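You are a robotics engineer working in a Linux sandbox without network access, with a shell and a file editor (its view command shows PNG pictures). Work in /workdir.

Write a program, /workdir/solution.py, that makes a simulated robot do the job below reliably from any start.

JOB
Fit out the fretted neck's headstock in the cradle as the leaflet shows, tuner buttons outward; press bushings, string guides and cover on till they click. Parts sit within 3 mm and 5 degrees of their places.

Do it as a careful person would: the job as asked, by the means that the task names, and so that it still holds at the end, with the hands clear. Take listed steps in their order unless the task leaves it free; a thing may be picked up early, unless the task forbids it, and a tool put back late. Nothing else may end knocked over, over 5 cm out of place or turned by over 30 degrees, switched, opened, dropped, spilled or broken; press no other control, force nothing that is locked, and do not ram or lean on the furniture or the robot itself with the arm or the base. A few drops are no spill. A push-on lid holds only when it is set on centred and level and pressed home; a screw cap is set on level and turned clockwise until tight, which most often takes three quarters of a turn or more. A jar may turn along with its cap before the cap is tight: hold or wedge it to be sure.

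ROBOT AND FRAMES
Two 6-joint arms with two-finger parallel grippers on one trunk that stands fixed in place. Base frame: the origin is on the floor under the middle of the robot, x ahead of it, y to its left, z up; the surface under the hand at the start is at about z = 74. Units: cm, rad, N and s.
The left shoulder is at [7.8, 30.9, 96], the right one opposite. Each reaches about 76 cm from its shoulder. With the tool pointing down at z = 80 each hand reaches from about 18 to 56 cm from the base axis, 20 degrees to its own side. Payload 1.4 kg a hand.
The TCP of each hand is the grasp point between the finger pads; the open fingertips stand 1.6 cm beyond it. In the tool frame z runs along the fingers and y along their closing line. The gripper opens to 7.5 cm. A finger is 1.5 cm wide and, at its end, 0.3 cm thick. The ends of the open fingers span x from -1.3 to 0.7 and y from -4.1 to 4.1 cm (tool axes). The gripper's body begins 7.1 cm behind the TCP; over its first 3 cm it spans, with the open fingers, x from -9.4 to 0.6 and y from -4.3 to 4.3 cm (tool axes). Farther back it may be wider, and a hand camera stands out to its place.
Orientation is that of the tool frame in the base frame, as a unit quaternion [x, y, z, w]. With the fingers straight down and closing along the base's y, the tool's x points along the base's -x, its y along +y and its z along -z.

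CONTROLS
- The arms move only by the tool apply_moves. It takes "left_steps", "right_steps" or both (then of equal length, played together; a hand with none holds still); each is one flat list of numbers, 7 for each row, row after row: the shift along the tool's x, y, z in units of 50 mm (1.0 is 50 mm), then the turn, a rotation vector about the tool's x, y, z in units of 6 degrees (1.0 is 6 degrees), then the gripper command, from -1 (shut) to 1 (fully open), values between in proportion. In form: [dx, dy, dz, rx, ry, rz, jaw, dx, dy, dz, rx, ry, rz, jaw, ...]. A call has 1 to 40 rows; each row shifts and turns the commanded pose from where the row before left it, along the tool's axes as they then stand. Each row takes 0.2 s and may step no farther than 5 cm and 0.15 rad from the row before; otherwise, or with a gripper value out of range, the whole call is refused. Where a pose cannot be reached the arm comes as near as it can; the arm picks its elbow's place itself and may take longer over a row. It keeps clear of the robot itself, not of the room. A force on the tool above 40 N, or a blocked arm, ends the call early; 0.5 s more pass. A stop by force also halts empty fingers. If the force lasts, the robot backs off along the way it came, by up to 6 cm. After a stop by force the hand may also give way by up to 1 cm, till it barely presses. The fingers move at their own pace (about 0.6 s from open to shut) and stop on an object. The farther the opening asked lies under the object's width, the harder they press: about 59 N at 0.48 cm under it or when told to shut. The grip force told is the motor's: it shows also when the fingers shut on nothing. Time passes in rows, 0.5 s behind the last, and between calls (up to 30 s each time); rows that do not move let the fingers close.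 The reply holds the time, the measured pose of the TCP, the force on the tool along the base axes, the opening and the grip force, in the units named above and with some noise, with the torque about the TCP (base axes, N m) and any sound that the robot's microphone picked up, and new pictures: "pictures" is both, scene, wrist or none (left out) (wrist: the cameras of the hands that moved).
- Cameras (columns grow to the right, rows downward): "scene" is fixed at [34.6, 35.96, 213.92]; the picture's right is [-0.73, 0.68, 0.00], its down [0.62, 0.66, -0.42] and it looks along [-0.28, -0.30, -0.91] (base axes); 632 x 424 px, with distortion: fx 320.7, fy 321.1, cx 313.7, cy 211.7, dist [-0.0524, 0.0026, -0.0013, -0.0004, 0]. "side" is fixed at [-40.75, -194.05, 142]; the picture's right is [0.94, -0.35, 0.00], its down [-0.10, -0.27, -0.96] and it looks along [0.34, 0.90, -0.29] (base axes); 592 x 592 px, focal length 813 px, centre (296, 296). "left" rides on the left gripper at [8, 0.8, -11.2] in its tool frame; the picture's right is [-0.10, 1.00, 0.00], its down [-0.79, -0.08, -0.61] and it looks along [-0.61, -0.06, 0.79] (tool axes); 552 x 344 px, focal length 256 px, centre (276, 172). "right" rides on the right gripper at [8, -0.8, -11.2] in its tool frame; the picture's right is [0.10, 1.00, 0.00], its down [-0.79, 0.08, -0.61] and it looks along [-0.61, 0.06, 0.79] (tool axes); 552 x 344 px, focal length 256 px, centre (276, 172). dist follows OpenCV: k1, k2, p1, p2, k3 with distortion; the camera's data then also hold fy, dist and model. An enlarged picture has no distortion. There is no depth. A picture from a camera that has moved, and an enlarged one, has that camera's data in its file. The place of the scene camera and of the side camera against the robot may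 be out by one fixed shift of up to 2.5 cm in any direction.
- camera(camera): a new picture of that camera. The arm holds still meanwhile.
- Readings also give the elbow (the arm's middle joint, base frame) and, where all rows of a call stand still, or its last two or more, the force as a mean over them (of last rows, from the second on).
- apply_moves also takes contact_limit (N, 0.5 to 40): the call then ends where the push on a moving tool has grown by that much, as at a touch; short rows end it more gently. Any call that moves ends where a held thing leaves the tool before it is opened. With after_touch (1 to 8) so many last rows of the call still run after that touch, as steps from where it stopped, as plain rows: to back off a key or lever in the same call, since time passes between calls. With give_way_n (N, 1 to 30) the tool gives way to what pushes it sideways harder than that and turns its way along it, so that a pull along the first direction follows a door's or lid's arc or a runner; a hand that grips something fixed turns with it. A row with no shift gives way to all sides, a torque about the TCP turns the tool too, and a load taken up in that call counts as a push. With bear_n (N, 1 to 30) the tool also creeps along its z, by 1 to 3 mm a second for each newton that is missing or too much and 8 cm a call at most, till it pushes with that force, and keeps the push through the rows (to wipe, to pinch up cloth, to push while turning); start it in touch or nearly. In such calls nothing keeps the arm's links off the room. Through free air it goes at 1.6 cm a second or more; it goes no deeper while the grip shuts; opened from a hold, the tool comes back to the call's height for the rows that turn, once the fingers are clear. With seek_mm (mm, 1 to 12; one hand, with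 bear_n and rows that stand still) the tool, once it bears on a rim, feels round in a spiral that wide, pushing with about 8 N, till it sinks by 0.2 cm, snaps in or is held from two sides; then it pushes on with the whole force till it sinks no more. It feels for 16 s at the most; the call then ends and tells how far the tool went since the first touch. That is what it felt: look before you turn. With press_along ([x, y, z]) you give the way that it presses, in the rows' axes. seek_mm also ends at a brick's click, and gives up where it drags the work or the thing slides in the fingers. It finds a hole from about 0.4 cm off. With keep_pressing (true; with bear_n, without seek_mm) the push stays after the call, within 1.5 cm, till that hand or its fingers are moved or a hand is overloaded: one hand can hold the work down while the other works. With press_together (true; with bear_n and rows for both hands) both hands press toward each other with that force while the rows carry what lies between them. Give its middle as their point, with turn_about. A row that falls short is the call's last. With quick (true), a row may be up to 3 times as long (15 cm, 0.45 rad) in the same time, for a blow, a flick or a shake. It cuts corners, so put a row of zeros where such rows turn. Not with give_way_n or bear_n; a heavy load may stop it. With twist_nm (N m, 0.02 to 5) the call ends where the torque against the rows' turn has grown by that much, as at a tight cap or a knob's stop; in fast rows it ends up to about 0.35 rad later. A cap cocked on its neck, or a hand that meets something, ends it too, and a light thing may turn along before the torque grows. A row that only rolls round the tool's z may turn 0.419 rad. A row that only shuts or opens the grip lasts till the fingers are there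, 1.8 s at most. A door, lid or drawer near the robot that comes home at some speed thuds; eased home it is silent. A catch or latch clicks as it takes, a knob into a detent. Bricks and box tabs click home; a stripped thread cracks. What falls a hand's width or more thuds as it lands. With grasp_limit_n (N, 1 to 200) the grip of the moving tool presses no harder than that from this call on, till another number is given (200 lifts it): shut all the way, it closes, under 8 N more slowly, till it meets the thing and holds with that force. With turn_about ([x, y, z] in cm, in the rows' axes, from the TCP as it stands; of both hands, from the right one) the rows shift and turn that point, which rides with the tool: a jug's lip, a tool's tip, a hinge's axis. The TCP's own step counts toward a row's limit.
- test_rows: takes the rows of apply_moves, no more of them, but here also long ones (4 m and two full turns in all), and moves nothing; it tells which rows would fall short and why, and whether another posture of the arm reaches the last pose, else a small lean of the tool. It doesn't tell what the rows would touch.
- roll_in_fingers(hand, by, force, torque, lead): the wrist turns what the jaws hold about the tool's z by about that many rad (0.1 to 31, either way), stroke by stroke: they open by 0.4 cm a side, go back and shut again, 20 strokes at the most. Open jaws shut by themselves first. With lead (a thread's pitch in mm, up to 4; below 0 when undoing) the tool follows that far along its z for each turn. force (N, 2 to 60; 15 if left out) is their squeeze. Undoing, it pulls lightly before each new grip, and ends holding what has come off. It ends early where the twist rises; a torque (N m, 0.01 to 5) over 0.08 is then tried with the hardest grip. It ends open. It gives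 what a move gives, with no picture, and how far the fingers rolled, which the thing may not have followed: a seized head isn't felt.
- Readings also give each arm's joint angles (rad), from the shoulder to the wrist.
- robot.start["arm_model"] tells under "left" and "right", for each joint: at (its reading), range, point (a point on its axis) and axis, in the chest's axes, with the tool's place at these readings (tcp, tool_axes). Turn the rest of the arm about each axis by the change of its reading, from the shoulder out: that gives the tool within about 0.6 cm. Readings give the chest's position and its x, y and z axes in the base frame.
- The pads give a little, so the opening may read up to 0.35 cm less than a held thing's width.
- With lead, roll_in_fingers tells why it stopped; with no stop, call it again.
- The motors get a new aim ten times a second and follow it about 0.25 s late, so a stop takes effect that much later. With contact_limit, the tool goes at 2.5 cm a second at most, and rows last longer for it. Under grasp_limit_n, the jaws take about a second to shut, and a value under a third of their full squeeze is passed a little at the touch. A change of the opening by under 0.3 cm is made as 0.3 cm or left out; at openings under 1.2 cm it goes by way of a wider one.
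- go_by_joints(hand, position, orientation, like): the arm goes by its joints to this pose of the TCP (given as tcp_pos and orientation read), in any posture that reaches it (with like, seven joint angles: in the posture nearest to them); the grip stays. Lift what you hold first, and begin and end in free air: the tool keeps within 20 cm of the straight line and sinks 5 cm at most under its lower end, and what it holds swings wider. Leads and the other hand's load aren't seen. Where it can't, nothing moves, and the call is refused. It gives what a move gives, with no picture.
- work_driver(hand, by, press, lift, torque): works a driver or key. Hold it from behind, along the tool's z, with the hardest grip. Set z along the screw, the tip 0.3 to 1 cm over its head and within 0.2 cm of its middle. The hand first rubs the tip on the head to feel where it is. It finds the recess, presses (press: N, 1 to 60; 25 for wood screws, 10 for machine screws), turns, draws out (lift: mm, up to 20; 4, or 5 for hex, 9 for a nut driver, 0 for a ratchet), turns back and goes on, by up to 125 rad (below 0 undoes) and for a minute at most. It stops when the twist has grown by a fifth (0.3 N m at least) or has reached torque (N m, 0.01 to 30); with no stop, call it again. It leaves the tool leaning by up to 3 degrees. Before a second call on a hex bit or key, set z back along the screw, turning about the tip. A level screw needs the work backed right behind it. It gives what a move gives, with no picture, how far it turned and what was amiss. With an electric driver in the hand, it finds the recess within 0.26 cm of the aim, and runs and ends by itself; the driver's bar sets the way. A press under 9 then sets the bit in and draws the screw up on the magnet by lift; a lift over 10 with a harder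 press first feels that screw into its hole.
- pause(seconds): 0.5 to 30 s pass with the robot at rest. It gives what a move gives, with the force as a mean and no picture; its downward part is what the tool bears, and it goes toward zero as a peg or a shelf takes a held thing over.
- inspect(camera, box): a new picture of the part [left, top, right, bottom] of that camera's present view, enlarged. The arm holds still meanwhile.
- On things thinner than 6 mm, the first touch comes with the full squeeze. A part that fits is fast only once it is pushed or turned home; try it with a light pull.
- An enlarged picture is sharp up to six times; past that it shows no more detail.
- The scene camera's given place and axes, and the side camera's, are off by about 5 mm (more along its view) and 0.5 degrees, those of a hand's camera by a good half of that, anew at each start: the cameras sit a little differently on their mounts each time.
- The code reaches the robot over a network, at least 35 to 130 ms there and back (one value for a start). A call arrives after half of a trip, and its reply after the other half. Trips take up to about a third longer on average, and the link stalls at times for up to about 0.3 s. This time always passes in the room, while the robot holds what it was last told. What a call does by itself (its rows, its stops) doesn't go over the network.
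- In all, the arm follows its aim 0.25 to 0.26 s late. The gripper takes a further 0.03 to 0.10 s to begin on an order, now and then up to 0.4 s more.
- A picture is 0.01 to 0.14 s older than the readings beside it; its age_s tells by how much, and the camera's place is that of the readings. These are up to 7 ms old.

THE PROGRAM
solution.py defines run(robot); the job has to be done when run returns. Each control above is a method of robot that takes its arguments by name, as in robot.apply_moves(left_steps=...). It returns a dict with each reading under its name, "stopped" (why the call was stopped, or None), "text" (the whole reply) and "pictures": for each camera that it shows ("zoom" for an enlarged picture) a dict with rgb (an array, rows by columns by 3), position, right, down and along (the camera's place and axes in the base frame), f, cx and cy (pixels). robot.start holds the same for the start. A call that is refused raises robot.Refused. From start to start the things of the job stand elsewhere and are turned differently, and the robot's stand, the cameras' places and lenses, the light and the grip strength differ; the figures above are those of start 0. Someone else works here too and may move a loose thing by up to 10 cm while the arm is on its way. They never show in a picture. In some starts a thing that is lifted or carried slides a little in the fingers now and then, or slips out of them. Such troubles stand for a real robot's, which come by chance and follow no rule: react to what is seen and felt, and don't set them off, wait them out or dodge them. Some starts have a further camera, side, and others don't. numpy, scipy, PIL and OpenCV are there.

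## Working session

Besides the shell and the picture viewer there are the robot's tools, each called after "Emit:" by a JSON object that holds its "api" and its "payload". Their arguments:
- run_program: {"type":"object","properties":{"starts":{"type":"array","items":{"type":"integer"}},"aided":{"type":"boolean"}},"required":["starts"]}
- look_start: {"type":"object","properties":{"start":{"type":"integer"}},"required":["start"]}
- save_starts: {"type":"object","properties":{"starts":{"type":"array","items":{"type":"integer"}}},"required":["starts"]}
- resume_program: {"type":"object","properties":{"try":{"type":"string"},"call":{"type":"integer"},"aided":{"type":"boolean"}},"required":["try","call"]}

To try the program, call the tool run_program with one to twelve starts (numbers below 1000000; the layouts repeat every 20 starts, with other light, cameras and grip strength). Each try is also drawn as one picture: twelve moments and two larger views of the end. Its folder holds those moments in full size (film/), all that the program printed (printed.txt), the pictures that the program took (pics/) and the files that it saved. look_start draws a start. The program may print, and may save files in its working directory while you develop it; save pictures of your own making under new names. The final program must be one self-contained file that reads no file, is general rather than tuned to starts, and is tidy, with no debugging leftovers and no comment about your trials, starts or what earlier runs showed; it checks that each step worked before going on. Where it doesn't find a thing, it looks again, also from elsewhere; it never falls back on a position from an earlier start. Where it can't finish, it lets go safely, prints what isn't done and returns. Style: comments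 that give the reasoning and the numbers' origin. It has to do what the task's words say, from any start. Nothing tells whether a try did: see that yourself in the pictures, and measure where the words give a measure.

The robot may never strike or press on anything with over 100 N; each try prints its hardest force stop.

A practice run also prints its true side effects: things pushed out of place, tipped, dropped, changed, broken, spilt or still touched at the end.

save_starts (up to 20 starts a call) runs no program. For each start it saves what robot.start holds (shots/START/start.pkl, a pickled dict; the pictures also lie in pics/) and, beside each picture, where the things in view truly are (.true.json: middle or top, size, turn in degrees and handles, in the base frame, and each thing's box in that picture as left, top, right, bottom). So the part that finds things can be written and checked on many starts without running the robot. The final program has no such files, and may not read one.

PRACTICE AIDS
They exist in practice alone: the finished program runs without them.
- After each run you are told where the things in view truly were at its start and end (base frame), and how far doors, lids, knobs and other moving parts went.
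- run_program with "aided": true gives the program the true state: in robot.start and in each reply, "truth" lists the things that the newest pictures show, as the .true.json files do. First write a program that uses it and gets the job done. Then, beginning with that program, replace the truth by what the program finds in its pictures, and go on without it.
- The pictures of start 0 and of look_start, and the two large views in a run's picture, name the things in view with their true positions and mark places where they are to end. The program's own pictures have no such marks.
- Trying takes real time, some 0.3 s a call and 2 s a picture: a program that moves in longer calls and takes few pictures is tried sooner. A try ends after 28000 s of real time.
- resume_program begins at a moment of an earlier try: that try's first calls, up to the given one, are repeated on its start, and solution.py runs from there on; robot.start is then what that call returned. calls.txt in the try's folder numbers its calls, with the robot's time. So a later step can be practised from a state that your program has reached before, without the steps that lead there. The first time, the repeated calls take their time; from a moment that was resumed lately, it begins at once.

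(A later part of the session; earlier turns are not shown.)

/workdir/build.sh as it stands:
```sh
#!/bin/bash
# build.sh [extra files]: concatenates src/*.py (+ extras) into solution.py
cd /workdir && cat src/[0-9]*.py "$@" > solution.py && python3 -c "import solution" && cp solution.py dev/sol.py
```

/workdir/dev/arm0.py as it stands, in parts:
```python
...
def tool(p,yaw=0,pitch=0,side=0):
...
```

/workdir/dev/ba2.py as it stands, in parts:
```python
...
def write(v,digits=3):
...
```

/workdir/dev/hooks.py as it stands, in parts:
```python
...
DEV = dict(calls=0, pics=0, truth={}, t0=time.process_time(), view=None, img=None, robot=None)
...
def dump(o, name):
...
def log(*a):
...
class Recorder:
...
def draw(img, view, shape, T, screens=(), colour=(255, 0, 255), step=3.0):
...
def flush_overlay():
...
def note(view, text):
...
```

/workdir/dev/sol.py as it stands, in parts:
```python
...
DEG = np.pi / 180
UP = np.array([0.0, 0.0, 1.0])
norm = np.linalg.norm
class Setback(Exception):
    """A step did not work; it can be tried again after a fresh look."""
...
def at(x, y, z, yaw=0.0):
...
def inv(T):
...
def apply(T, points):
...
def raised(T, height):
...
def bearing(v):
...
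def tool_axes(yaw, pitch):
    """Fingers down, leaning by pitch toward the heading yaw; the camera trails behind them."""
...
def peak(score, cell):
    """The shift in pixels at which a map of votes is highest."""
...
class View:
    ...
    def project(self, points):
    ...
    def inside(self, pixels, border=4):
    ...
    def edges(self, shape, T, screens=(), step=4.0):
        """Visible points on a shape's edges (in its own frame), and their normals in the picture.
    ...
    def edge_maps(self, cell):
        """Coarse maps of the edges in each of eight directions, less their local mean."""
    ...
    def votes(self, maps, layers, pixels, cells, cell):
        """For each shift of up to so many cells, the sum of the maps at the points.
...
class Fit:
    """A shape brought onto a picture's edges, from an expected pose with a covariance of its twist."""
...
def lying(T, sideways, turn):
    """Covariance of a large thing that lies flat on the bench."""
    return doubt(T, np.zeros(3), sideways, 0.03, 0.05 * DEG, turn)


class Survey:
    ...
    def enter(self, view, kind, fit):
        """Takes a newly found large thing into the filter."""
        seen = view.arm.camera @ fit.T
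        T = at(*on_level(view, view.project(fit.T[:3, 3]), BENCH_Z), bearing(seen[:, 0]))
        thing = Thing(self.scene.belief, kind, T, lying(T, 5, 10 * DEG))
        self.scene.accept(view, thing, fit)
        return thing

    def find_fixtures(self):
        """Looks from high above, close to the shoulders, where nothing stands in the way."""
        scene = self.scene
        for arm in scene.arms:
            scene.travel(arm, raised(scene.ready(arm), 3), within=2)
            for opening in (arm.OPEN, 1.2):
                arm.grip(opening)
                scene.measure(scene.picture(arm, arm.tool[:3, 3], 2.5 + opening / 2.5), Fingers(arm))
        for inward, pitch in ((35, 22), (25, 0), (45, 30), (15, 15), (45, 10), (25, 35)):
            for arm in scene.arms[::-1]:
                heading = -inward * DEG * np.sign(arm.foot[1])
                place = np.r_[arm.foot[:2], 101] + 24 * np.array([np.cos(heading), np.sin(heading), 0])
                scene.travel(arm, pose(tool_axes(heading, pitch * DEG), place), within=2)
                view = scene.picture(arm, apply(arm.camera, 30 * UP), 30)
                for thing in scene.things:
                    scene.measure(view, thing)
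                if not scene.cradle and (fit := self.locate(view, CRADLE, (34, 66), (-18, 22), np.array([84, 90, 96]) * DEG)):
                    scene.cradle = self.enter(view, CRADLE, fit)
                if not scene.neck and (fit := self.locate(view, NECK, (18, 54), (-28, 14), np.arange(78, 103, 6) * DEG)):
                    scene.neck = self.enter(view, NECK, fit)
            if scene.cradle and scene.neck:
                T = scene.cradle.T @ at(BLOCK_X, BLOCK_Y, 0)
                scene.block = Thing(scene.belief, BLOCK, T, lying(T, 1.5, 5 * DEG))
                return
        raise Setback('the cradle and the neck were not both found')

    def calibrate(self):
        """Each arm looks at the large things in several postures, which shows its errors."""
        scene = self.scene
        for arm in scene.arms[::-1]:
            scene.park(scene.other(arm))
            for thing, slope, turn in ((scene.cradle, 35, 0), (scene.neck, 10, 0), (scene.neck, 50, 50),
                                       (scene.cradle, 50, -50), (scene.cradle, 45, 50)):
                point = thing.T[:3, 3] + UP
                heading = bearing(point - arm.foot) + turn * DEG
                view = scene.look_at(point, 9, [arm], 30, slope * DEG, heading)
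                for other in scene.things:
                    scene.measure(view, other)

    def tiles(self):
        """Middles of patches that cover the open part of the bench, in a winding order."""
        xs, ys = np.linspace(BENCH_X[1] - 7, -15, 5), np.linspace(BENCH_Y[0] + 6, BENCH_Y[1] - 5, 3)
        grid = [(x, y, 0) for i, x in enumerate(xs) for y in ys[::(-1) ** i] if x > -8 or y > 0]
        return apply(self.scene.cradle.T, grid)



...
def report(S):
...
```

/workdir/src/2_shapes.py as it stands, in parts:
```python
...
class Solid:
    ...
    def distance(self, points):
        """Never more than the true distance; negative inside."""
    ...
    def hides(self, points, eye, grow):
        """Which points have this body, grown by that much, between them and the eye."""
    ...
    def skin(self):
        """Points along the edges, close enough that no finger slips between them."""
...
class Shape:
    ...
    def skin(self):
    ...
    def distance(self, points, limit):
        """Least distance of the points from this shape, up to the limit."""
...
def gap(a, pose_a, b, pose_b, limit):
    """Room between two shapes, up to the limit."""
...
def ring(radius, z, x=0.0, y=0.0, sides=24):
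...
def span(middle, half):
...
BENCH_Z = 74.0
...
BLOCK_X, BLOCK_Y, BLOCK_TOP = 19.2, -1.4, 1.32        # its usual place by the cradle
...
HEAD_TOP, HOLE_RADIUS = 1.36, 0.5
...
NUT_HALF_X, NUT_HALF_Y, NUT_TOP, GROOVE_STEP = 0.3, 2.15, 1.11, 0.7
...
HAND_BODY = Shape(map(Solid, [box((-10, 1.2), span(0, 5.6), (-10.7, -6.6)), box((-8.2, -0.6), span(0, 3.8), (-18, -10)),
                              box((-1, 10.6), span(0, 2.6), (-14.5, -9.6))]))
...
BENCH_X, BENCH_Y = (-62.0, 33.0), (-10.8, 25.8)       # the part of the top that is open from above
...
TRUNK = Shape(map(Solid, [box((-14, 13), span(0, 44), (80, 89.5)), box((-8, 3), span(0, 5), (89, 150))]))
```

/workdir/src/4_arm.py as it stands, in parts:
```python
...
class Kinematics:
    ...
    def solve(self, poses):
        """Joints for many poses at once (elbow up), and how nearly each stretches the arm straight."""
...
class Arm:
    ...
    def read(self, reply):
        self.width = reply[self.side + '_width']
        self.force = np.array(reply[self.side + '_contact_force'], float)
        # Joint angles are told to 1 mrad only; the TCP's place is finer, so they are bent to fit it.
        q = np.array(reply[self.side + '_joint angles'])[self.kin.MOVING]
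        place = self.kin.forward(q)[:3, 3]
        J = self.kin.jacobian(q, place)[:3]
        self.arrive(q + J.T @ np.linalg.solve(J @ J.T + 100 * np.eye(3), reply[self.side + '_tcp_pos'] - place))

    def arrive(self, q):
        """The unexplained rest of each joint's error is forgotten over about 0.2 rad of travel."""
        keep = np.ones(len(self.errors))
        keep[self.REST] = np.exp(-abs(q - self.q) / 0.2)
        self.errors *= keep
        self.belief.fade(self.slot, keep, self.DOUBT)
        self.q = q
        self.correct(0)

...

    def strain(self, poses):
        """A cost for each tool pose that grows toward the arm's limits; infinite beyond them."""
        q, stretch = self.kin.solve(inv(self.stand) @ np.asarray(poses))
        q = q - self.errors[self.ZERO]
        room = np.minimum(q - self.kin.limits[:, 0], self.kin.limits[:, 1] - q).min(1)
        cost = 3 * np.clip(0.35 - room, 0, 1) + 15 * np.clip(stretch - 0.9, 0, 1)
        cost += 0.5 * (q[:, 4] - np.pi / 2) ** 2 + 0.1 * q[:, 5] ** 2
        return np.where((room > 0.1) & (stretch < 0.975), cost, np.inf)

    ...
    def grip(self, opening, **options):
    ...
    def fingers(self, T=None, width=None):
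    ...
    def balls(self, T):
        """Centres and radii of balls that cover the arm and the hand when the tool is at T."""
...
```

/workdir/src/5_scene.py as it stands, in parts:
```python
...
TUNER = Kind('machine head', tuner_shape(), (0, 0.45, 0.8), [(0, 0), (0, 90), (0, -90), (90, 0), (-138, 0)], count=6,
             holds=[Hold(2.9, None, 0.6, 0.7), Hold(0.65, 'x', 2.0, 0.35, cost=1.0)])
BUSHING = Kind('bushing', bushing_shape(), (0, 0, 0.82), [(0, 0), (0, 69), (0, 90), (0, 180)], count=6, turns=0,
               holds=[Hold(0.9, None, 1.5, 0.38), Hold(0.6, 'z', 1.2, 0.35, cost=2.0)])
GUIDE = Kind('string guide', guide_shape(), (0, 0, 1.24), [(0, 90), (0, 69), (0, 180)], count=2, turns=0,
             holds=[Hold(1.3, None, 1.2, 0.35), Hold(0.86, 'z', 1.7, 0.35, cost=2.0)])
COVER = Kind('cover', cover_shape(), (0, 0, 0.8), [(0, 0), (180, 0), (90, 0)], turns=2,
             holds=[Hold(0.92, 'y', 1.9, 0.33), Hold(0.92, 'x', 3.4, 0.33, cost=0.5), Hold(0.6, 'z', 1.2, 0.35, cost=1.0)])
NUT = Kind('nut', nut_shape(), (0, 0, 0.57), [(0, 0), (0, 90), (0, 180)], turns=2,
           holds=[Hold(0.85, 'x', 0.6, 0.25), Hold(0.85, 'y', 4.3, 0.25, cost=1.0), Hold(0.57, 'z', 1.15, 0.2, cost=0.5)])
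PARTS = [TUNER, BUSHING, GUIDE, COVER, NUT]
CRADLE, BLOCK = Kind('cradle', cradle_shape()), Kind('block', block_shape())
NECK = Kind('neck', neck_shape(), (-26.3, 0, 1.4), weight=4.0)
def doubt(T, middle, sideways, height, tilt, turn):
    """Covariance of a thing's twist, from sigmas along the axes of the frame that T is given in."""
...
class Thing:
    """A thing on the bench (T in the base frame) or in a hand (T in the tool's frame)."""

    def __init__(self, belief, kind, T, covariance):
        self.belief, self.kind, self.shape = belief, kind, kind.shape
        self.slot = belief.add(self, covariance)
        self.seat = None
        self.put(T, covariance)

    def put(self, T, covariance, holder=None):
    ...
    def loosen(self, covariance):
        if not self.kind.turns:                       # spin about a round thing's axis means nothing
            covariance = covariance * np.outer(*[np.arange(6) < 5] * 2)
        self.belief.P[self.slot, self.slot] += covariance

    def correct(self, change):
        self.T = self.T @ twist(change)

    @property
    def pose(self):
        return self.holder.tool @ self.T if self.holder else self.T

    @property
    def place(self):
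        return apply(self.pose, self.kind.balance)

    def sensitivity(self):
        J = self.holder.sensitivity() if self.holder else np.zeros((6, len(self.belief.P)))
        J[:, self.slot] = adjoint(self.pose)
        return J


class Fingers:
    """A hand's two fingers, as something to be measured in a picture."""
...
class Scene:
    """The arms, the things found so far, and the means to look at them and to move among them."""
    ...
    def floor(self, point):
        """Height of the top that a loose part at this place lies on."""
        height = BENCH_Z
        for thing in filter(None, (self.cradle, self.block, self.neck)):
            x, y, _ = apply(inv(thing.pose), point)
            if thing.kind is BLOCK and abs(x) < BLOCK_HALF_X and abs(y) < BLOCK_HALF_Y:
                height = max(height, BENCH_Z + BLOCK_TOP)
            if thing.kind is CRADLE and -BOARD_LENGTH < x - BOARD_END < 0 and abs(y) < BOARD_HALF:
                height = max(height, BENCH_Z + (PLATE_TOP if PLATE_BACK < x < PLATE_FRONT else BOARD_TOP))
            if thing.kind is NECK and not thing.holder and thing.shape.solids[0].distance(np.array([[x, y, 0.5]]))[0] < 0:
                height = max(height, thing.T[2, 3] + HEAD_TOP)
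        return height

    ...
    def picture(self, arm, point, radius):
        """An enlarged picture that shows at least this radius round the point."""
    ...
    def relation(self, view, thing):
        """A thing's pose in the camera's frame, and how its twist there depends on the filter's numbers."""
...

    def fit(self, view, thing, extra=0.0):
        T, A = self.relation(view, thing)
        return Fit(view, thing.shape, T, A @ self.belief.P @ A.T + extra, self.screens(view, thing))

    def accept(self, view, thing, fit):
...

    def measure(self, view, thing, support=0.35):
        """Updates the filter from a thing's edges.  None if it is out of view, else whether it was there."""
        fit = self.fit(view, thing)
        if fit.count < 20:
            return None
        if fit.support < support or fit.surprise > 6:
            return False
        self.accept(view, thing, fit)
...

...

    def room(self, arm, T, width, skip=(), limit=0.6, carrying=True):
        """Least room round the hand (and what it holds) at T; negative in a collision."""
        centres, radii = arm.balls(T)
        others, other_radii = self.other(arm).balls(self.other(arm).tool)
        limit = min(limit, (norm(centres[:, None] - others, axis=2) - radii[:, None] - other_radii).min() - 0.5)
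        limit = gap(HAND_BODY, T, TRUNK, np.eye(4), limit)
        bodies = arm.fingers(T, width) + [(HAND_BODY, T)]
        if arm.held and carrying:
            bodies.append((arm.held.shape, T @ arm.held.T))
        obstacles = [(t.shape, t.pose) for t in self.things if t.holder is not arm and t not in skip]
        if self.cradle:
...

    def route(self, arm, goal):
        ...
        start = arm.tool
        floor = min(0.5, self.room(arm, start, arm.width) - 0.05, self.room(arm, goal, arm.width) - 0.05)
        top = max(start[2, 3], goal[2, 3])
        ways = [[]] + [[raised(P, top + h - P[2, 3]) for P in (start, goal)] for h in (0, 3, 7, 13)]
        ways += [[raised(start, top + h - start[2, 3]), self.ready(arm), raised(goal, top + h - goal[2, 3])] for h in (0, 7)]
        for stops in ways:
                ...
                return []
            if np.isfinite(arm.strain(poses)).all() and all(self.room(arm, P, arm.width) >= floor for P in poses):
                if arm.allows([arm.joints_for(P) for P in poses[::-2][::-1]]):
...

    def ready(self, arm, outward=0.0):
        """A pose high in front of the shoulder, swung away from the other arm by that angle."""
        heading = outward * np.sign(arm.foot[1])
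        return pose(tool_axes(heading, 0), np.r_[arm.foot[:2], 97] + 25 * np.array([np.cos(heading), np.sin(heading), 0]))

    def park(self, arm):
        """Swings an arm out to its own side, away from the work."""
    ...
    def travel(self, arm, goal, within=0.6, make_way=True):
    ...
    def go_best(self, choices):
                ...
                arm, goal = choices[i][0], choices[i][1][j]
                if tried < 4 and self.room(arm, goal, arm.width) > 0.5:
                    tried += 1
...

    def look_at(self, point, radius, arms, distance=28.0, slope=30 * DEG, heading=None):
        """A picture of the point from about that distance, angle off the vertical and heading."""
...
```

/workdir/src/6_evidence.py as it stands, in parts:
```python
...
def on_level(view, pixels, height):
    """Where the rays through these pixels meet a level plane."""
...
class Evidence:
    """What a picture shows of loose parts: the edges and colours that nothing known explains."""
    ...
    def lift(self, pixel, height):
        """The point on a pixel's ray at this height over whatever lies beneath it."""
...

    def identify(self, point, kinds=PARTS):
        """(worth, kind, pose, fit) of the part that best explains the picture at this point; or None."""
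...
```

View /workdir/v/a.png

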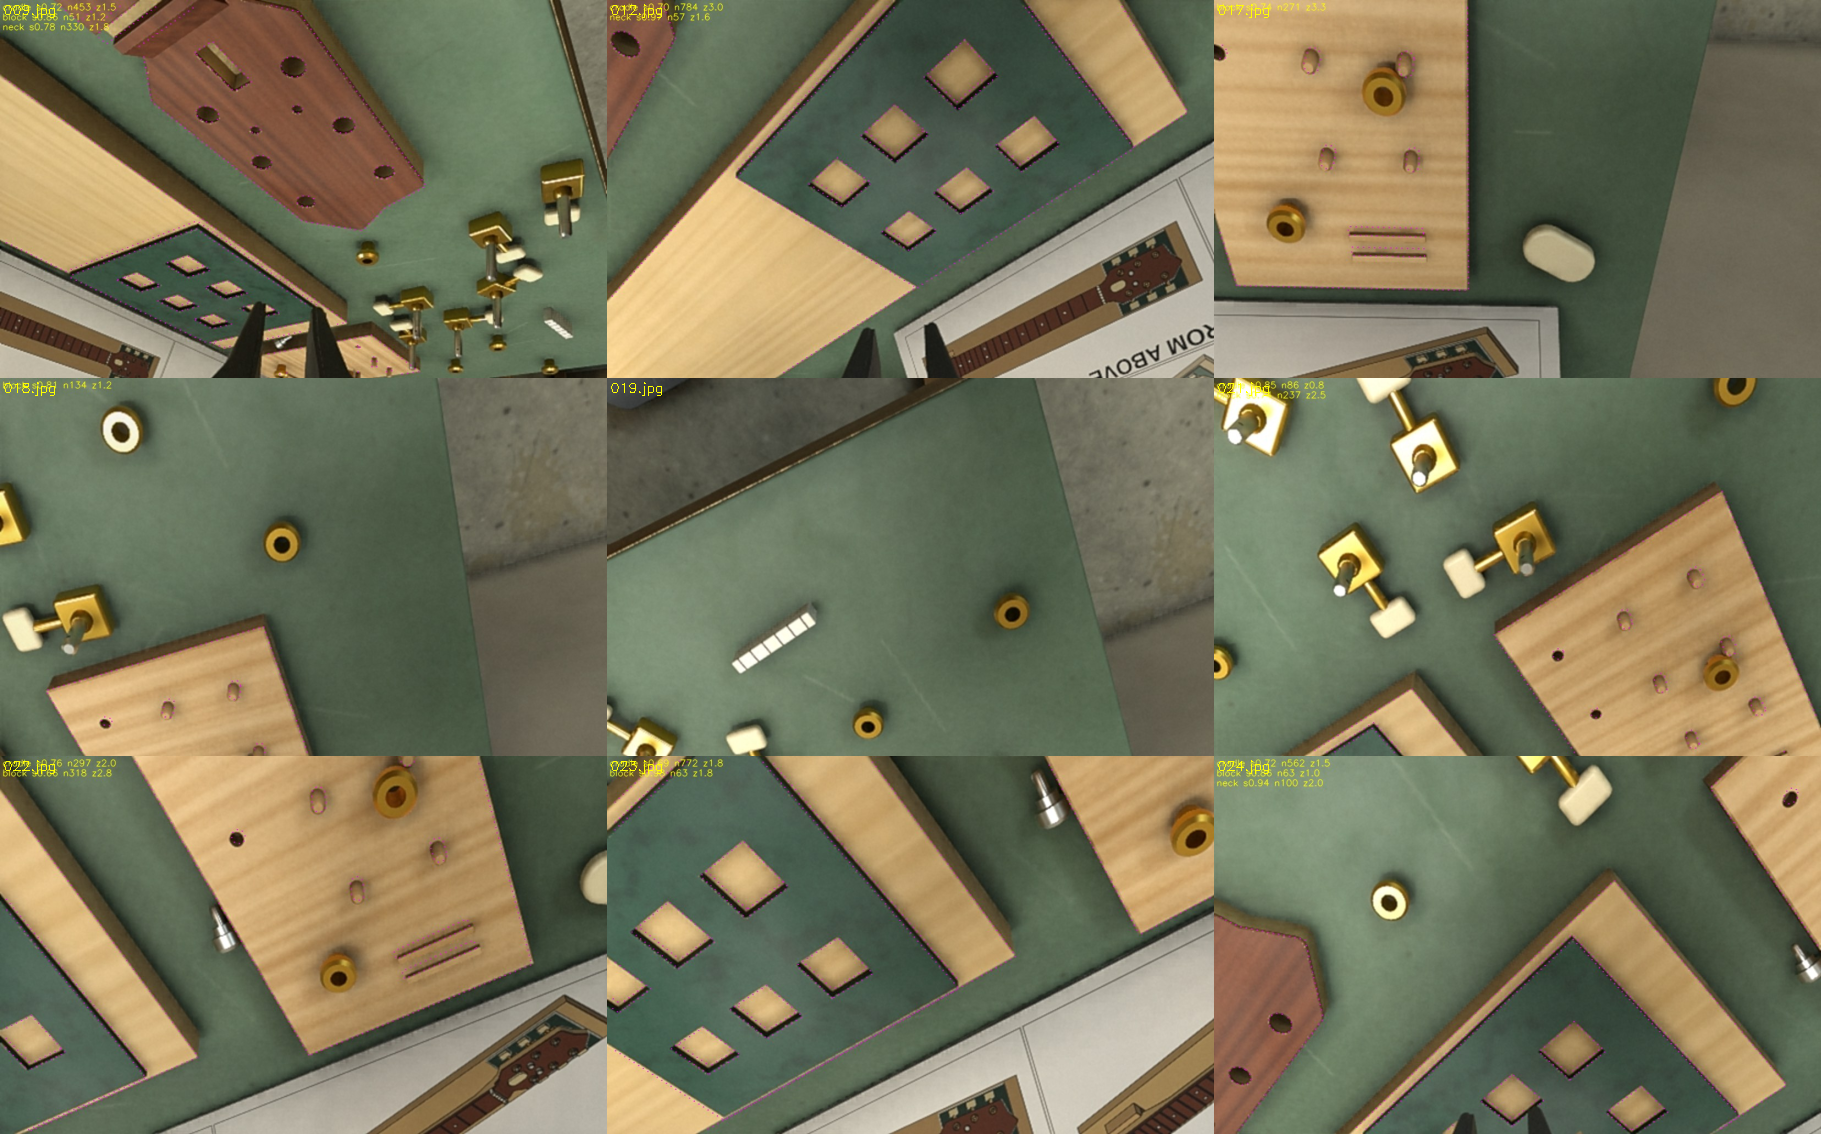

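```bash
cd /workdir && python3 - <<'EOF'
import re
def sub(path, old, new, count=1):
    s=open(path).read()
    assert old in s, (path, old)
    open(path,'w').write(s.replace(old,new,count))
A='src/4_arm.py'
sub(A,'''    def strain(self, poses):
        """A cost for each tool pose that grows toward the arm's limits; infinite beyond them."""
        q, stretch = self.kin.solve(inv(self.stand) @ np.asarray(poses))''','''    def strain(self, poses, margin=0.1):
        """A cost for each tool pose that grows toward the arm's limits; infinite within the margin (rad)."""
        q, stretch = self.kin.solve(inv(self.stand) @ np.reshape(poses, (-1, 4, 4)))''')
sub(A,'''        return np.where((room > 0.1) & (stretch < 0.975), cost, np.inf)''','''        return np.where((room > margin) & (stretch < 0.99 - 0.15 * margin), cost, np.inf).reshape(np.shape(poses)[:-2])''')
sub(A,'''    @property
    def centre(self):''','''    @property
    def pose(self):
        return self.tool

    @property
    def centre(self):''')
sub(A,'''    def arrive(self, q):
        """The unexplained rest of each joint's error is forgotten over about 0.2 rad of travel."""
        keep = np.ones(len(self.errors))
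        keep[self.REST] = np.exp(-abs(q - self.q) / 0.2)''','''    def arrive(self, q, jolt=0.0):
        """The unexplained rest of each joint's error is forgotten over about 0.2 rad of travel, or by a jolt."""
        keep = np.ones(len(self.errors))
        keep[self.REST] = np.exp(-abs(q - self.q) / 0.2 - jolt)''')
sub(A,'''reply[self.side + '_tcp_pos'] - place))
''','''reply[self.side + '_tcp_pos'] - place), 0.02)
''')
S='src/5_scene.py'
sub(S,'''"""A thing on the bench (T in the base frame) or in a hand (T in the tool's frame)."""''','''"""A thing on the bench, in a hand or fitted to another thing; T is in its holder's frame, if it has one."""''')
sub(S,"self.holder.tool @ self.T if","self.holder.pose @ self.T if")
sub(S,"if thing.kind is NECK and not thing.holder and thing.shape.solids[0].distance(np.array([[x, y, 0.5]]))[0] < 0:\n                height = max(height, thing.T[2, 3] + HEAD_TOP)",
"if thing.kind is NECK and thing.holder not in self.arms and thing.shape.solids[0].distance(np.array([[x, y, 0.5]]))[0] < 0:\n                height = max(height, thing.pose[2, 3] + HEAD_TOP)")
sub(S,'''    def room(self, arm, T, width, skip=(), limit=0.6, carrying=True):
        """Least room round the hand (and what it holds) at T; negative in a collision."""
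        centres, radii = arm.balls(T)
        others, other_radii = self.other(arm).balls(self.other(arm).tool)
        limit = min(limit, (norm(centres[:, None] - others, axis=2) - radii[:, None] - other_radii).min() - 0.5)
        limit = gap(HAND_BODY, T, TRUNK, np.eye(4), limit)
        bodies = arm.fingers(T, width) + [(HAND_BODY, T)]
        if arm.held and carrying:
            bodies.append((arm.held.shape, T @ arm.held.T))
''','''    def room(self, arm, T, width, skip=(), limit=1.2, planning=False):
        """Least room round the hand at T, negative in a collision.  Plans leave out its load and the other arm."""
        centres, radii = arm.balls(T)
        bodies = arm.fingers(T, width) + [(HAND_BODY, T)]
        if not planning:
            others, other_radii = self.other(arm).balls(self.other(arm).tool)
            limit = min(limit, (norm(centres[:, None] - others, axis=2) - radii[:, None] - other_radii).min())
            bodies += [(arm.held.shape, T @ arm.held.T)] if arm.held else []
        limit = gap(HAND_BODY, T, TRUNK, np.eye(4), limit)
''')
sub(S,'''        floor = min(0.5, self.room(arm, start, arm.width) - 0.05, self.room(arm, goal, arm.width) - 0.05)
        top = max(start[2, 3], goal[2, 3])
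        ways = [[]] + [[raised(P, top + h - P[2, 3]) for P in (start, goal)] for h in (0, 3, 7, 13)]
''','''        ends = [(P[:2, 3], min(0.5, self.room(arm, P, arm.width)) - 0.1) for P in (start, goal)]

        def clear(P):                                 # 1.2 cm on the way, less only right by a tight end
            return self.room(arm, P, arm.width) >= min(1.2, *(room + 0.5 * norm(P[:2, 3] - end) for end, room in ends))
        top = max(start[2, 3], goal[2, 3])
        ways = [[]] + [[raised(P, top + h - P[2, 3]) for P in (start, goal)] for h in (0, 1.5, 3.5, 7, 13)]
''')
sub(S,"if np.isfinite(arm.strain(poses)).all() and all(self.room(arm, P, arm.width) >= floor for P in poses):","if np.isfinite(arm.strain(poses, margin=0.01)).all() and all(map(clear, poses)):")
sub(S,"return pose(tool_axes(heading, 0), np.r_[arm.foot[:2], 97] + 25 *","return pose(tool_axes(heading, 10 * DEG), np.r_[arm.foot[:2], 97] + 27 *")
sub(S,"self.room(arm, goal, arm.width) > 0.5:","self.room(arm, goal, arm.width) > 1.1:")
sub(S,'''    def measure(self, view, thing, support=0.35):
        """Updates the filter from a thing's edges.  None if it is out of view, else whether it was there."""
        fit = self.fit(view, thing)
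        if fit.count < 20:
            return None
        if fit.support < support or fit.surprise > 6:''','''    def measure(self, view, thing):
        """Updates the filter from a thing's edges.  None if it is out of view, else whether it was there."""
        fit = self.fit(view, thing)
        if fit.count < 20:
            return None
        # The guides mirror what is round them, so that much of their outline never shows.
        if fit.support < (0.25 if thing.shape is GUIDE.shape else 0.35) or fit.surprise > 6:''')
sub(S,'''    def fit(self, view, thing, extra=0.0):
        T, A = self.relation(view, thing)
        return Fit(view, thing.shape, T, A @ self.belief.P @ A.T + extra, self.screens(view, thing))''','''    def fit(self, view, thing):
        T, A = self.relation(view, thing)
        return Fit(view, thing.shape, T, A @ self.belief.P @ A.T, self.screens(view, thing))

    def shown(self, view, shape, T, skip=None):
        """The share of a shape that lies within the picture with nothing before it."""
        points = apply(inv(view.arm.camera) @ T, shape.skin[::3])
        seen = view.inside(view.project(points))
        for other, P, margin in self.screens(view, skip):
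            back = inv(P)
            for solid in other.solids:
                seen &= ~solid.hides(apply(back, points), back[:3, 3], min(margin, 0) - 0.1)
        return seen.mean()''')
EOF
cat > src/7_survey.py <<'EOF'


def lying(T, sideways, turn):
    """Covariance of a large thing that lies flat on the bench."""
    return doubt(T, np.zeros(3), sideways, 0.03, 0.05 * DEG, turn)


class Survey:
    """Finds the cradle, the neck and the small parts, and finds them again when they have moved."""

    # A third to a half of what a true part of each kind explains at the least.
    LEAST_WORTH = {TUNER: 7.0, BUSHING: 2.5, GUIDE: 0.3, COVER: 4.0, NUT: 4.0}

    def __init__(self, scene):
        self.scene, self.rounds = scene, 0

    # --- large things

    def locate(self, view, kind, middle, reach, yaws):
        """The fit of a large thing, sought by the edges round its origin in a square of the bench; or None."""
        back, found = inv(view.arm.camera), []
        screens = [screen for screen in self.scene.screens(view) if screen[0] is not kind.shape]
        steps = np.linspace(-reach, reach, 2 + int(reach / 3))
        for place in np.stack(np.meshgrid(steps, steps), -1).reshape(-1, 2) + middle[:2]:
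            for yaw in yaws:
                T = back @ at(*place, BENCH_Z, yaw)
                origin = view.project(T[:3, 3])
                if not view.inside(origin):
                    continue
                points, normals = view.edges(kind.shape, T, screens)
                near = norm(points, axis=1) < 12
                if near.sum() > 40:
                    cells = int(4 * view.f / T[2, 3] / 2)
                    score = view.votes(view.edge_maps(2), normals[near], view.project(apply(T, points[near])), cells, 2)
                    found.append((score.max() / np.sqrt(near.sum()), at(*on_level(view, origin + peak(score, 2), BENCH_Z), yaw)))
        best = (0.55, None)
        for _, P in sorted(found, key=lambda entry: -entry[0])[:5]:
            fit = Fit(view, kind.shape, back @ P, doubt(P, np.zeros(3), 0.6, 0.8, 3 * DEG, 3 * DEG), screens)
            # Long straight edges match anywhere along them: only a thing's telling end proves it.
            whole = view.inside(view.project(apply(fit.T, ring(5, 1.5, sides=8)))).all()
            if fit.count > 80 and whole and fit.support > best[0]:
                best = (fit.support, fit)
        return best[1]

    def enter(self, view, kind, fit, thing=None):
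        """Takes a newly found large thing into the filter."""
        seen = view.arm.camera @ fit.T
        T = at(*on_level(view, view.project(fit.T[:3, 3]), BENCH_Z), bearing(seen[:, 0]))
        thing = thing or Thing(self.scene.belief, kind, T, np.zeros((6, 6)))
        thing.put(T, lying(T, 5, 10 * DEG))
        self.scene.accept(view, thing, fit)
        return thing

    def find_fixtures(self):
        """Looks from high above, close to the shoulders, where nothing stands in the way."""
        scene = self.scene
        for arm in scene.arms:
            scene.travel(arm, raised(scene.ready(arm), 3), within=2)
            for opening in (arm.OPEN, 1.2):
                arm.grip(opening)
                scene.measure(scene.picture(arm, arm.tool[:3, 3], 2.5 + opening / 2.5), Fingers(arm))
        for inward, pitch in ((35, 22), (25, 0), (45, 30), (15, 15), (45, 10), (25, 35)):
            for arm in scene.arms[::-1]:
                heading = -inward * DEG * np.sign(arm.foot[1])
                place = np.r_[arm.foot[:2], 101] + 24 * np.array([np.cos(heading), np.sin(heading), 0])
                scene.travel(arm, pose(tool_axes(heading, pitch * DEG), place), within=2)
                view = scene.picture(arm, apply(arm.camera, 30 * UP), 30)
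                for thing in scene.things:
                    scene.measure(view, thing)
                # Both lie across the bench before the robot, the neck on the near side.
                if not scene.cradle and (fit := self.locate(view, CRADLE, (50, 2), 18, np.array([84, 90, 96]) * DEG)):
                    scene.cradle = self.enter(view, CRADLE, fit)
                if not scene.neck and (fit := self.locate(view, NECK, (36, -7), 20, np.arange(78, 103, 6) * DEG)):
                    scene.neck = self.enter(view, NECK, fit)
            if scene.cradle and scene.neck:
                return
        raise Setback('the cradle and the neck were not both found')

    def seek(self, kind, T, thing=None):
        """Looks from several sides for a large thing that lies within some 10 cm of this pose; or None."""
        scene = self.scene
        arms = [arm for arm in scene.arms if not arm.held]
        for heading, slope in ((None, 25), (-50 * DEG, 35), (50 * DEG, 35)):
            view = scene.look_at(T[:3, 3], 18, arms, 38, slope * DEG, heading)
            for other in (scene.cradle, scene.neck):
                if other is not thing and other.holder not in scene.arms:
                    scene.measure(view, other)
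            if fit := self.locate(view, kind, T[:3, 3], 11, bearing(T[:, 0]) + np.arange(-24, 25, 6) * DEG):
                return self.enter(view, kind, fit, thing)
        return None

    def calibrate(self):
        """Each arm looks at the large things in several postures, which shows its errors."""
        scene = self.scene
        for arm in scene.arms[::-1]:
            scene.park(scene.other(arm))
            for thing, slope, turn in ((scene.cradle, 35, 0), (scene.neck, 10, 0), (scene.neck, 50, 50),
                                       (scene.cradle, 50, -50), (scene.cradle, 45, 50)):
                point = thing.T[:3, 3] + UP
                heading = bearing(point - arm.foot) + turn * DEG
                view = scene.look_at(point, 9, [arm], 30, slope * DEG, heading)
                for other in scene.things:
                    scene.measure(view, other)
        scene.block = self.seek(BLOCK, scene.cradle.T @ at(BLOCK_X, BLOCK_Y, 0))

    # --- small parts

    def take_in(self, view, point):
        """The part that a close picture shows at this point, entered in the filter; or None."""
        scene = self.scene
        found = Evidence(scene, view).identify(point)
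        if not found:
            return None
        worth, kind, T, fit, level = found
        if worth < self.LEAST_WORTH[kind] or scene.shown(view, kind.shape, T) < 0.55:
            return None
        part = Thing(scene.belief, kind, T, doubt(T, kind.balance, 2, *((0.04, 1.5 * DEG) if level else (0.3, 12 * DEG)), 30 * DEG))
        scene.accept(view, part, fit)
        scene.parts.append(part)
        return part

    def scan(self, view):
        """Forgets the loose parts that a picture does not bear out, and looks closely at all that it leaves unexplained."""
        scene = self.scene
        for thing in scene.things:
            loose = thing in scene.parts and thing.holder is None
            if scene.measure(view, thing) is False and loose and scene.shown(view, thing.shape, thing.pose, thing) > 0.7:
                scene.parts.remove(thing)
        tried = []
        while len(tried) < 14:
            spots = [p for p in Evidence(scene, view).spots() if sum(norm(p - q) < 1.2 for q in tried) < 2]
            if not spots:
                return
            tried.append(spots[0])
            if not self.take_in(scene.picture(view.arm, spots[0], 4.5), spots[0]):
                tried.append(spots[0])

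    def tiles(self):
        """Middles of patches that cover the open part of the bench, in a winding order."""
        xs, ys = np.linspace(BENCH_X[1] - 7, -15, 5), np.linspace(BENCH_Y[0] + 6, BENCH_Y[1] - 5, 3)
        grid = [(x, y, 0) for i, x in enumerate(xs) for y in ys[::(-1) ** i] if x > -8 or y > 0]
        return apply(self.scene.cradle.T, grid)

    def search(self, done, points=None):
        """Scans patch after patch until done() holds; each round looks from another side."""
        scene = self.scene
        heading, slope = [(None, 22), (70 * DEG, 35), (-70 * DEG, 35), (None, 5)][self.rounds % 4]
        for point in self.tiles() if points is None else points:
            if done():
                return True
            self.scan(scene.look_at(point, 8, [arm for arm in scene.arms if not arm.held], 34, slope * DEG, heading))
        self.rounds += 1
        return done()
EOF
python3 - <<'EOF'
def sub(path, old, new, count=1):
    s=open(path).read()
    assert old in s, (path, old)
    open(path,'w').write(s.replace(old,new,count))
E='/workdir/src/6_evidence.py'
s=open(E).read()
i=s.index('    def identify(')
s=s[:i]+'''    def trial(self, kind, T, level=True):
        """(worth, kind, pose, fit, level) for a part that lies about at T: flat on its top, or propped up on something."""
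        height, tilt = (0.15, 3 * DEG) if level else (0.3, 10 * DEG)
        fit = Fit(self.view, kind.shape, self.back @ T, doubt(T, kind.balance, 0.1, height, tilt, 8 * DEG), self.screens)
        worth = self.worth(fit) - 0.03 * fit.surprise ** 2 if fit.count else -np.inf
        return worth, kind, T, fit, level

    def identify(self, point, kinds=PARTS):
        """The trial of the part that best explains the picture at this point; or None."""
        found, tried, guesses = [], [], self.guesses(point, kinds)
        for score, kind, rank, yaw, pixel in guesses:
            if tried.count(kind) < 4 and score > 0.4 * guesses[0][0]:
                tried.append(kind)
                rest = kind.rests[rank]
                height = apply(rest, kind.balance)[2]
                # On the very edge of a top, the ray may just miss the top that bears the part.
                places = [self.lift(pixel + self.scale * np.array(shift), height) for shift in ((0, 0), (0.3, 0), (-0.3, 0), (0, 0.3), (0, -0.3))]
                for floor in {round(self.scene.floor(place), 2) for place in places}:
                    place = on_level(self.view, pixel, floor + height)
                    worth, *trial = self.trial(kind, at(*place[:2], floor, yaw) @ rest)
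                    found.append((worth - 0.3 * (rank > 0) - 0.3 * (abs(floor - self.scene.floor(place)) > 0.1), *trial))
        if not found:
            return None
        best = max(found, key=lambda entry: entry[0])
        _, kind, T, _, _ = best
        if kind is NUT:                               # its grooves match one step off, too
            best = max([best] + [self.trial(kind, T @ at(0, y, 0)) for y in span(0, GROOVE_STEP)], key=lambda entry: entry[0])
        propped = self.trial(kind, best[2], level=False)
        return propped if propped[0] > 1.1 * best[0] + 0.5 else best
'''
open(E,'w').write(s)
EOF
cat >> dev/hooks.py <<'EOF'


_take_in, _identify = Survey.take_in, Evidence.identify


def identify_hook(self, point, *a):
    r = _identify(self, point, *a)
    DEV['found'] = r
    return r


def take_in_hook(self, view, point):
    part = _take_in(self, view, point)
    r = DEV['found']
    text = 'nothing' if not r else '%s w%.1f s%.2f tilt%.0f lev%d shown%.2f' % (r[1].name, r[0], r[3].support, np.arccos((view.arm.camera @ r[3].T)[2, 2]) / DEG, r[4], self.scene.shown(view, r[1].shape, r[2], part))
    log('take_in', point.round(1), 'TAKEN' if part else 'refused', text)
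    note(view, text)
    if r and not part and DEV['img'] is not None:
        draw(DEV['img'], view, r[3].shape, r[3].T, r[3].screens, (255, 0, 0), 5)
    return part


Survey.take_in, Evidence.identify = take_in_hook, identify_hook
EOF
cat > dev/t_surv.py <<'EOF'


def run(robot):
    robot = Recorder(robot)
    S = Scene(robot)
    V = Survey(S)
    try:
        V.find_fixtures()
        V.calibrate()
        report(S)
        V.search(lambda: False)
        report(S)
        print({k.name[:5]: sum(p.kind is k for p in S.parts) for k in PARTS}, bool(S.block), DEV['calls'], DEV['pics'])
        dump(V, 'state.pkl')
    except Setback as e:
        print('setback', e)
    flush_overlay()
EOF
./build.sh dev/hooks.py dev/t_surv.py; cat dev/s1.py | head -40
```

```text
import sys; sys.path.insert(0,'/workdir'); sys.path.insert(0,'/workdir/dev')
from sol import *
import json
for k in PARTS: print(k.name,[(round(np.arccos(T[2,2])/DEG),round(apply(T,k.balance)[2],2)) for T in k.rests])
class FakeRobot:
    def __init__(s,st): s.start=st
for s in range(20):
    st=pickle.load(open('/workdir/shots/%d/start.pkl'%s,'rb')); S=Scene(FakeRobot(st)); V=Survey(S)
    tr=[t for t in json.load(open('/workdir/shots/%d/pics/000_scene.true.json'%s))['things'] if 'neck' in t['name']]
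    arm=S.arms[1]; v=View(st['pictures']['right']); v.arm=arm; t0=time.time()
    a=S.measure(v,Fingers(arm))
    f=V.locate(v,CRADLE,(34,66),(-18,22),np.array([84,90,96])*DEG); g=V.locate(v,NECK,(18,54),(-28,14),np.arange(78,103,6)*DEG)
    out=[]
    for k,x in ((CRADLE,f),(NECK,g)):
        if x: t=V.enter(v,k,x); out.append('%s %.2f n%d %s %.0f'%(k.name,x.support,x.count,t.T[:2,3].round(1),bearing(t.T[:,0])/DEG))
    print(s,a,out,[(t['centre'][0],round(t['centre'][1]+24.3,1),t['yaw']+180) for t in tr],'%.1fs'%(time.time()-t0))
```

Emit:
{"api": "run_program", "payload": {"starts": [0,3,4,6,7], "aided": true}}

```text
start 0: the program crashed; ended at 84 s after 66 calls; force stops 0; side effects: none; picture: runs/015_start0/film.png
truly, at the start (base frame, cm): fretted neck middle [33.9, -36.1, 75.3], turned -88.0 degrees; machine head middle [33.2, 12.6, 75.9], turned 84.0 degrees; machine head middle [23.9, -0.7, 75.9], turned -11.0 degrees; machine head middle [28.1, 2.1, 75.9], turned 6.0 degrees; machine head middle [28.9, 7.5, 75.9], turned 118.0 degrees; machine head middle [38.9, 12.7, 75.9], turned 175.0 degrees; machine head middle [37.0, 7.5, 75.9], turned -92.0 degrees; slotted bone nut middle [27.6, 16.6, 74.6], turned -170.0 degrees; tuner bushing middle [53.2, 13.9, 76.0], turned 82.0 degrees; tuner bushing middle [33.0, 18.6, 74.6], turned -13.0 degrees; tuner bushing middle [30.5, 26.6, 74.6], turned 153.0 degrees; tuner bushing middle [47.9, 18.3, 76.0], turned -47.0 degrees; tuner bushing middle [35.8, -0.4, 74.6], turned -67.0 degrees; tuner bushing middle [38.4, 23.0, 74.6], turned 98.0 degrees; string guide middle [24.0, -15.7, 74.6], turned 45.0 degrees; string guide middle [50.2, 10.1, 74.5], turned -145.0 degrees
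truly, at the end (base frame, cm): fretted neck middle [33.9, -36.1, 75.3], turned -88.0 degrees; machine head middle [33.2, 12.6, 75.9], turned 84.0 degrees; machine head middle [23.9, -0.7, 75.9], turned -11.0 degrees; machine head middle [28.1, 2.1, 75.9], turned 6.0 degrees; machine head middle [28.9, 7.5, 75.9], turned 118.0 degrees; machine head middle [38.9, 12.7, 75.9], turned 175.0 degrees; machine head middle [37.0, 7.5, 75.9], turned -92.0 degrees; tuner bushing middle [53.2, 13.9, 76.0], turned 82.0 degrees; tuner bushing middle [33.0, 18.6, 74.6], turned -13.0 degrees; tuner bushing middle [47.9, 18.3, 76.0], turned -47.0 degrees; tuner bushing middle [35.8, -0.4, 74.6], turned -67.0 degrees; tuner bushing middle [38.4, 23.0, 74.6], turned 98.0 degrees; string guide middle [24.0, -15.7, 74.6], turned 45.0 degrees; string guide middle [50.2, 10.1, 74.5], turned -145.0 degrees; truss rod cover middle [55.3, 25.2, 74.6], turned 61.0 degrees; bushing block middle [49.2, 16.0, 75.1], turned -90.0 degrees
Traceback (most recent call last):
  File "solution.py", line 1724, in run
    report(S)
    ^^^^^^
NameError: name 'report' is not defined. Did you mean: 'repr'?

start 3: the program crashed; ended at 89 s after 66 calls; force stops 0; side effects: none; picture: runs/015_start3/film.png
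truly, at the start (base frame, cm): fretted neck middle [37.0, -34.5, 75.3], turned -90.0 degrees; machine head middle [38.5, 17.7, 75.9], turned 66.0 degrees; machine head middle [42.4, 25.8, 75.9], turned -34.0 degrees; machine head middle [40.6, 0.2, 75.9], turned 92.0 degrees; machine head middle [38.9, 11.4, 75.9], turned 117.0 degrees; machine head middle [28.7, 3.7, 75.9], turned 173.0 degrees; machine head middle [34.8, 6.7, 75.9], turned 86.0 degrees; slotted bone nut middle [55.0, 14.4, 76.0], turned 6.0 degrees; tuner bushing middle [58.5, 23.5, 74.6], turned -115.0 degrees; tuner bushing middle [29.6, 26.5, 74.6], turned 173.0 degrees; tuner bushing middle [34.1, 0.7, 74.6], turned 164.0 degrees; tuner bushing middle [43.5, -5.9, 74.6], turned 27.0 degrees; tuner bushing middle [31.0, 23.1, 74.6], turned 84.0 degrees; tuner bushing middle [50.6, 11.7, 76.0], turned -117.0 degrees; string guide middle [50.8, 24.9, 74.6], turned 147.0 degrees; string guide middle [42.9, 5.1, 74.6], turned 65.0 degrees
truly, at the end (base frame, cm): fretted neck middle [37.0, -34.5, 75.3], turned -90.0 degrees; machine head middle [38.5, 17.7, 75.9], turned 66.0 degrees; machine head middle [42.4, 25.8, 75.9], turned -34.0 degrees; machine head middle [40.6, 0.2, 75.9], turned 92.0 degrees; machine head middle [38.9, 11.4, 75.9], turned 117.0 degrees; machine head middle [28.7, 3.7, 75.9], turned 173.0 degrees; machine head middle [34.8, 6.7, 75.9], turned 86.0 degrees; slotted bone nut middle [55.0, 14.4, 76.0], turned 6.0 degrees; tuner bushing middle [58.5, 23.5, 74.6], turned -115.0 degrees; tuner bushing middle [34.1, 0.7, 74.6], turned 164.0 degrees; tuner bushing middle [43.5, -5.9, 74.6], turned 27.0 degrees; tuner bushing middle [50.6, 11.7, 76.0], turned -117.0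 degrees; string guide middle [50.8, 24.9, 74.6], turned 147.0 degrees; string guide middle [42.9, 5.1, 74.6], turned 65.0 degrees; truss rod cover middle [60.4, 12.2, 76.0], turned -135.0 degrees; bushing block middle [54.2, 16.0, 75.1], turned -90.0 degrees
Traceback (most recent call last):
  File "solution.py", line 1724, in run
    report(S)
    ^^^^^^
NameError: name 'report' is not defined. Did you mean: 'repr'?

start 4: the program crashed; ended at 81 s after 67 calls; force stops 0; side effects: none; picture: runs/015_start4/film.png
truly, at the start (base frame, cm): fretted neck middle [43.0, -30.9, 75.3], turned -89.0 degrees; machine head middle [41.3, 23.2, 75.9], turned -118.0 degrees; machine head middle [41.9, 17.1, 75.9], turned 80.0 degrees; machine head middle [46.9, 24.6, 75.9], turned -15.0 degrees; machine head middle [45.4, 32.0, 75.9], turned 156.0 degrees; machine head middle [43.5, 10.3, 75.9], turned -119.0 degrees; machine head middle [36.6, 12.3, 75.9], turned 98.0 degrees; slotted bone nut middle [37.9, 29.9, 74.6], turned -116.0 degrees; tuner bushing middle [49.8, 29.6, 74.6], turned -167.0 degrees; tuner bushing middle [62.0, 30.5, 74.6], turned -73.0 degrees; tuner bushing middle [43.1, 5.6, 74.6], turned 91.0 degrees; tuner bushing middle [58.4, 33.7, 74.6], turned -63.0 degrees; tuner bushing middle [66.3, 17.2, 76.0], turned -115.0 degrees; tuner bushing middle [50.7, 16.3, 74.6], turned 51.0 degrees; string guide middle [54.5, 30.2, 74.6], turned -10.0 degrees; string guide middle [62.1, 14.0, 74.6], turned -19.0 degrees
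truly, at the end (base frame, cm): fretted neck middle [43.0, -30.9, 75.3], turned -89.0 degrees; machine head middle [41.3, 23.2, 75.9], turned -118.0 degrees; machine head middle [41.9, 17.1, 75.9], turned 80.0 degrees; machine head middle [46.9, 24.6, 75.9], turned -15.0 degrees; machine head middle [45.4, 32.0, 75.9], turned 156.0 degrees; machine head middle [43.5, 10.3, 75.9], turned -119.0 degrees; machine head middle [36.6, 12.3, 75.9], turned 98.0 degrees; tuner bushing middle [49.8, 29.6, 74.6], turned -167.0 degrees; tuner bushing middle [62.0, 30.5, 74.6], turned -73.0 degrees; tuner bushing middle [43.1, 5.6, 74.6], turned 91.0 degrees; tuner bushing middle [58.4, 33.7, 74.6], turned -63.0 degrees; tuner bushing middle [66.3, 17.2, 76.0], turned -115.0 degrees; tuner bushing middle [50.7, 16.3, 74.6], turned 51.0 degrees; string guide middle [54.5, 30.2, 74.6], turned -10.0 degrees; string guide middle [62.1, 14.0, 74.6], turned -19.0 degrees; truss rod cover middle [34.5, -2.9, 74.6], turned -145.0 degrees
Traceback (most recent call last):
  File "solution.py", line 1724, in run
    report(S)
    ^^^^^^
NameError: name 'report' is not defined. Did you mean: 'repr'?

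start 6: the program crashed; ended at 86 s after 66 calls; force stops 0; side effects: none; picture: runs/015_start6/film.png
truly, at the start (base frame, cm): fretted neck middle [31.9, -40.8, 75.3], turned -85.0 degrees; machine head middle [33.1, 18.3, 75.9], turned -153.0 degrees; machine head middle [26.6, 12.2, 75.9], turned 179.0 degrees; machine head middle [27.1, 6.4, 75.9], turned -69.0 degrees; machine head middle [32.8, -0.2, 75.9], turned 69.0 degrees; machine head middle [43.7, 24.8, 75.9], turned -84.0 degrees; machine head middle [34.5, 6.8, 75.9], turned -87.0 degrees; slotted bone nut middle [40.1, 15.3, 76.0], turned -136.0 degrees; tuner bushing middle [51.8, 27.9, 74.6], turned 131.0 degrees; tuner bushing middle [24.9, 25.8, 74.6], turned 115.0 degrees; tuner bushing middle [43.3, 28.6, 74.6], turned -76.0 degrees; tuner bushing middle [46.1, 10.4, 76.0], turned 46.0 degrees; tuner bushing middle [26.5, 21.1, 74.6], turned 33.0 degrees; tuner bushing middle [55.6, 23.4, 74.6], turned 35.0 degrees; string guide middle [50.2, 22.8, 74.6], turned -167.0 degrees; string guide middle [38.7, 22.9, 74.6], turned -172.0 degrees
truly, at the end (base frame, cm): fretted neck middle [31.9, -40.8, 75.3], turned -85.0 degrees; machine head middle [33.1, 18.3, 75.9], turned -153.0 degrees; machine head middle [26.6, 12.2, 75.9], turned 179.0 degrees; machine head middle [27.1, 6.4, 75.9], turned -69.0 degrees; machine head middle [32.8, -0.2, 75.9], turned 69.0 degrees; machine head middle [43.7, 24.8, 75.9], turned -84.0 degrees; machine head middle [34.5, 6.8, 75.9], turned -87.0 degrees; slotted bone nut middle [40.1, 15.3, 76.0], turned -136.0 degrees; tuner bushing middle [51.8, 27.9, 74.6], turned 131.0 degrees; tuner bushing middle [43.3, 28.6, 74.6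], turned -76.0 degrees; tuner bushing middle [46.1, 10.4, 76.0], turned 46.0 degrees; tuner bushing middle [55.6, 23.4, 74.6], turned 35.0 degrees; string guide middle [50.2, 22.8, 74.6], turned -167.0 degrees; string guide middle [38.7, 22.9, 74.6], turned -172.0 degrees; truss rod cover middle [47.4, 16.0, 76.1], turned 106.0 degrees; bushing block middle [46.6, 13.8, 75.1], turned -88.0 degrees
Traceback (most recent call last):
  File "solution.py", line 1724, in run
    report(S)
    ^^^^^^
NameError: name 'report' is not defined. Did you mean: 'repr'?

start 7: the program crashed; ended at 93 s after 74 calls; force stops 0; side effects: none; picture: runs/015_start7/film.png
truly, at the start (base frame, cm): fretted neck middle [27.8, -42.4, 75.3], turned -94.0 degrees; machine head middle [26.7, 11.5, 75.9], turned 160.0 degrees; machine head middle [29.7, 4.4, 75.9], turned 80.0 degrees; machine head middle [25.9, 18.3, 75.9], turned -86.0 degrees; machine head middle [21.7, 3.6, 75.9], turned 89.0 degrees; machine head middle [46.3, 21.2, 75.9], turned -85.0 degrees; machine head middle [32.5, 9.4, 75.9], turned 87.0 degrees; slotted bone nut middle [49.4, 7.2, 76.0], turned -124.0 degrees; tuner bushing middle [25.1, -5.1, 74.6], turned -4.0 degrees; tuner bushing middle [33.3, 14.0, 74.6], turned -77.0 degrees; tuner bushing middle [30.7, -6.8, 74.6], turned -177.0 degrees; tuner bushing middle [35.2, 23.7, 74.6], turned 71.0 degrees; tuner bushing middle [20.2, 19.4, 74.6], turned -166.0 degrees; tuner bushing middle [29.8, -2.5, 74.6], turned 172.0 degrees; string guide middle [40.5, 21.9, 74.6], turned 17.0 degrees; string guide middle [45.6, 3.8, 74.6], turned 162.0 degrees
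truly, at the end (base frame, cm): fretted neck middle [27.8, -42.4, 75.3], turned -94.0 degrees; machine head middle [26.7, 11.5, 75.9], turned 160.0 degrees; machine head middle [29.7, 4.4, 75.9], turned 80.0 degrees; machine head middle [25.9, 18.3, 75.9], turned -86.0 degrees; machine head middle [21.7, 3.6, 75.9], turned 89.0 degrees; machine head middle [46.3, 21.2, 75.9], turned -85.0 degrees; machine head middle [32.5, 9.4, 75.9], turned 87.0 degrees; slotted bone nut middle [49.4, 7.2, 76.0], turned -124.0 degrees; tuner bushing middle [25.1, -5.1, 74.6], turned -4.0 degrees; tuner bushing middle [33.3, 14.0, 74.6], turned -77.0 degrees; tuner bushing middle [30.7, -6.8, 74.6], turned -177.0 degrees; tuner bushing middle [35.2, 23.7, 74.6], turned 71.0 degrees; tuner bushing middle [29.8, -2.5, 74.6], turned 172.0 degrees; string guide middle [40.5, 21.9, 74.6], turned 17.0 degrees; string guide middle [45.6, 3.8, 74.6], turned 162.0 degrees; truss rod cover middle [42.9, 12.8, 76.1], turned 77.0 degrees
Traceback (most recent call last):
  File "solution.py", line 1724, in run
    report(S)
    ^^^^^^
NameError: name 'report' is not defined. Did you mean: 'repr'?
```

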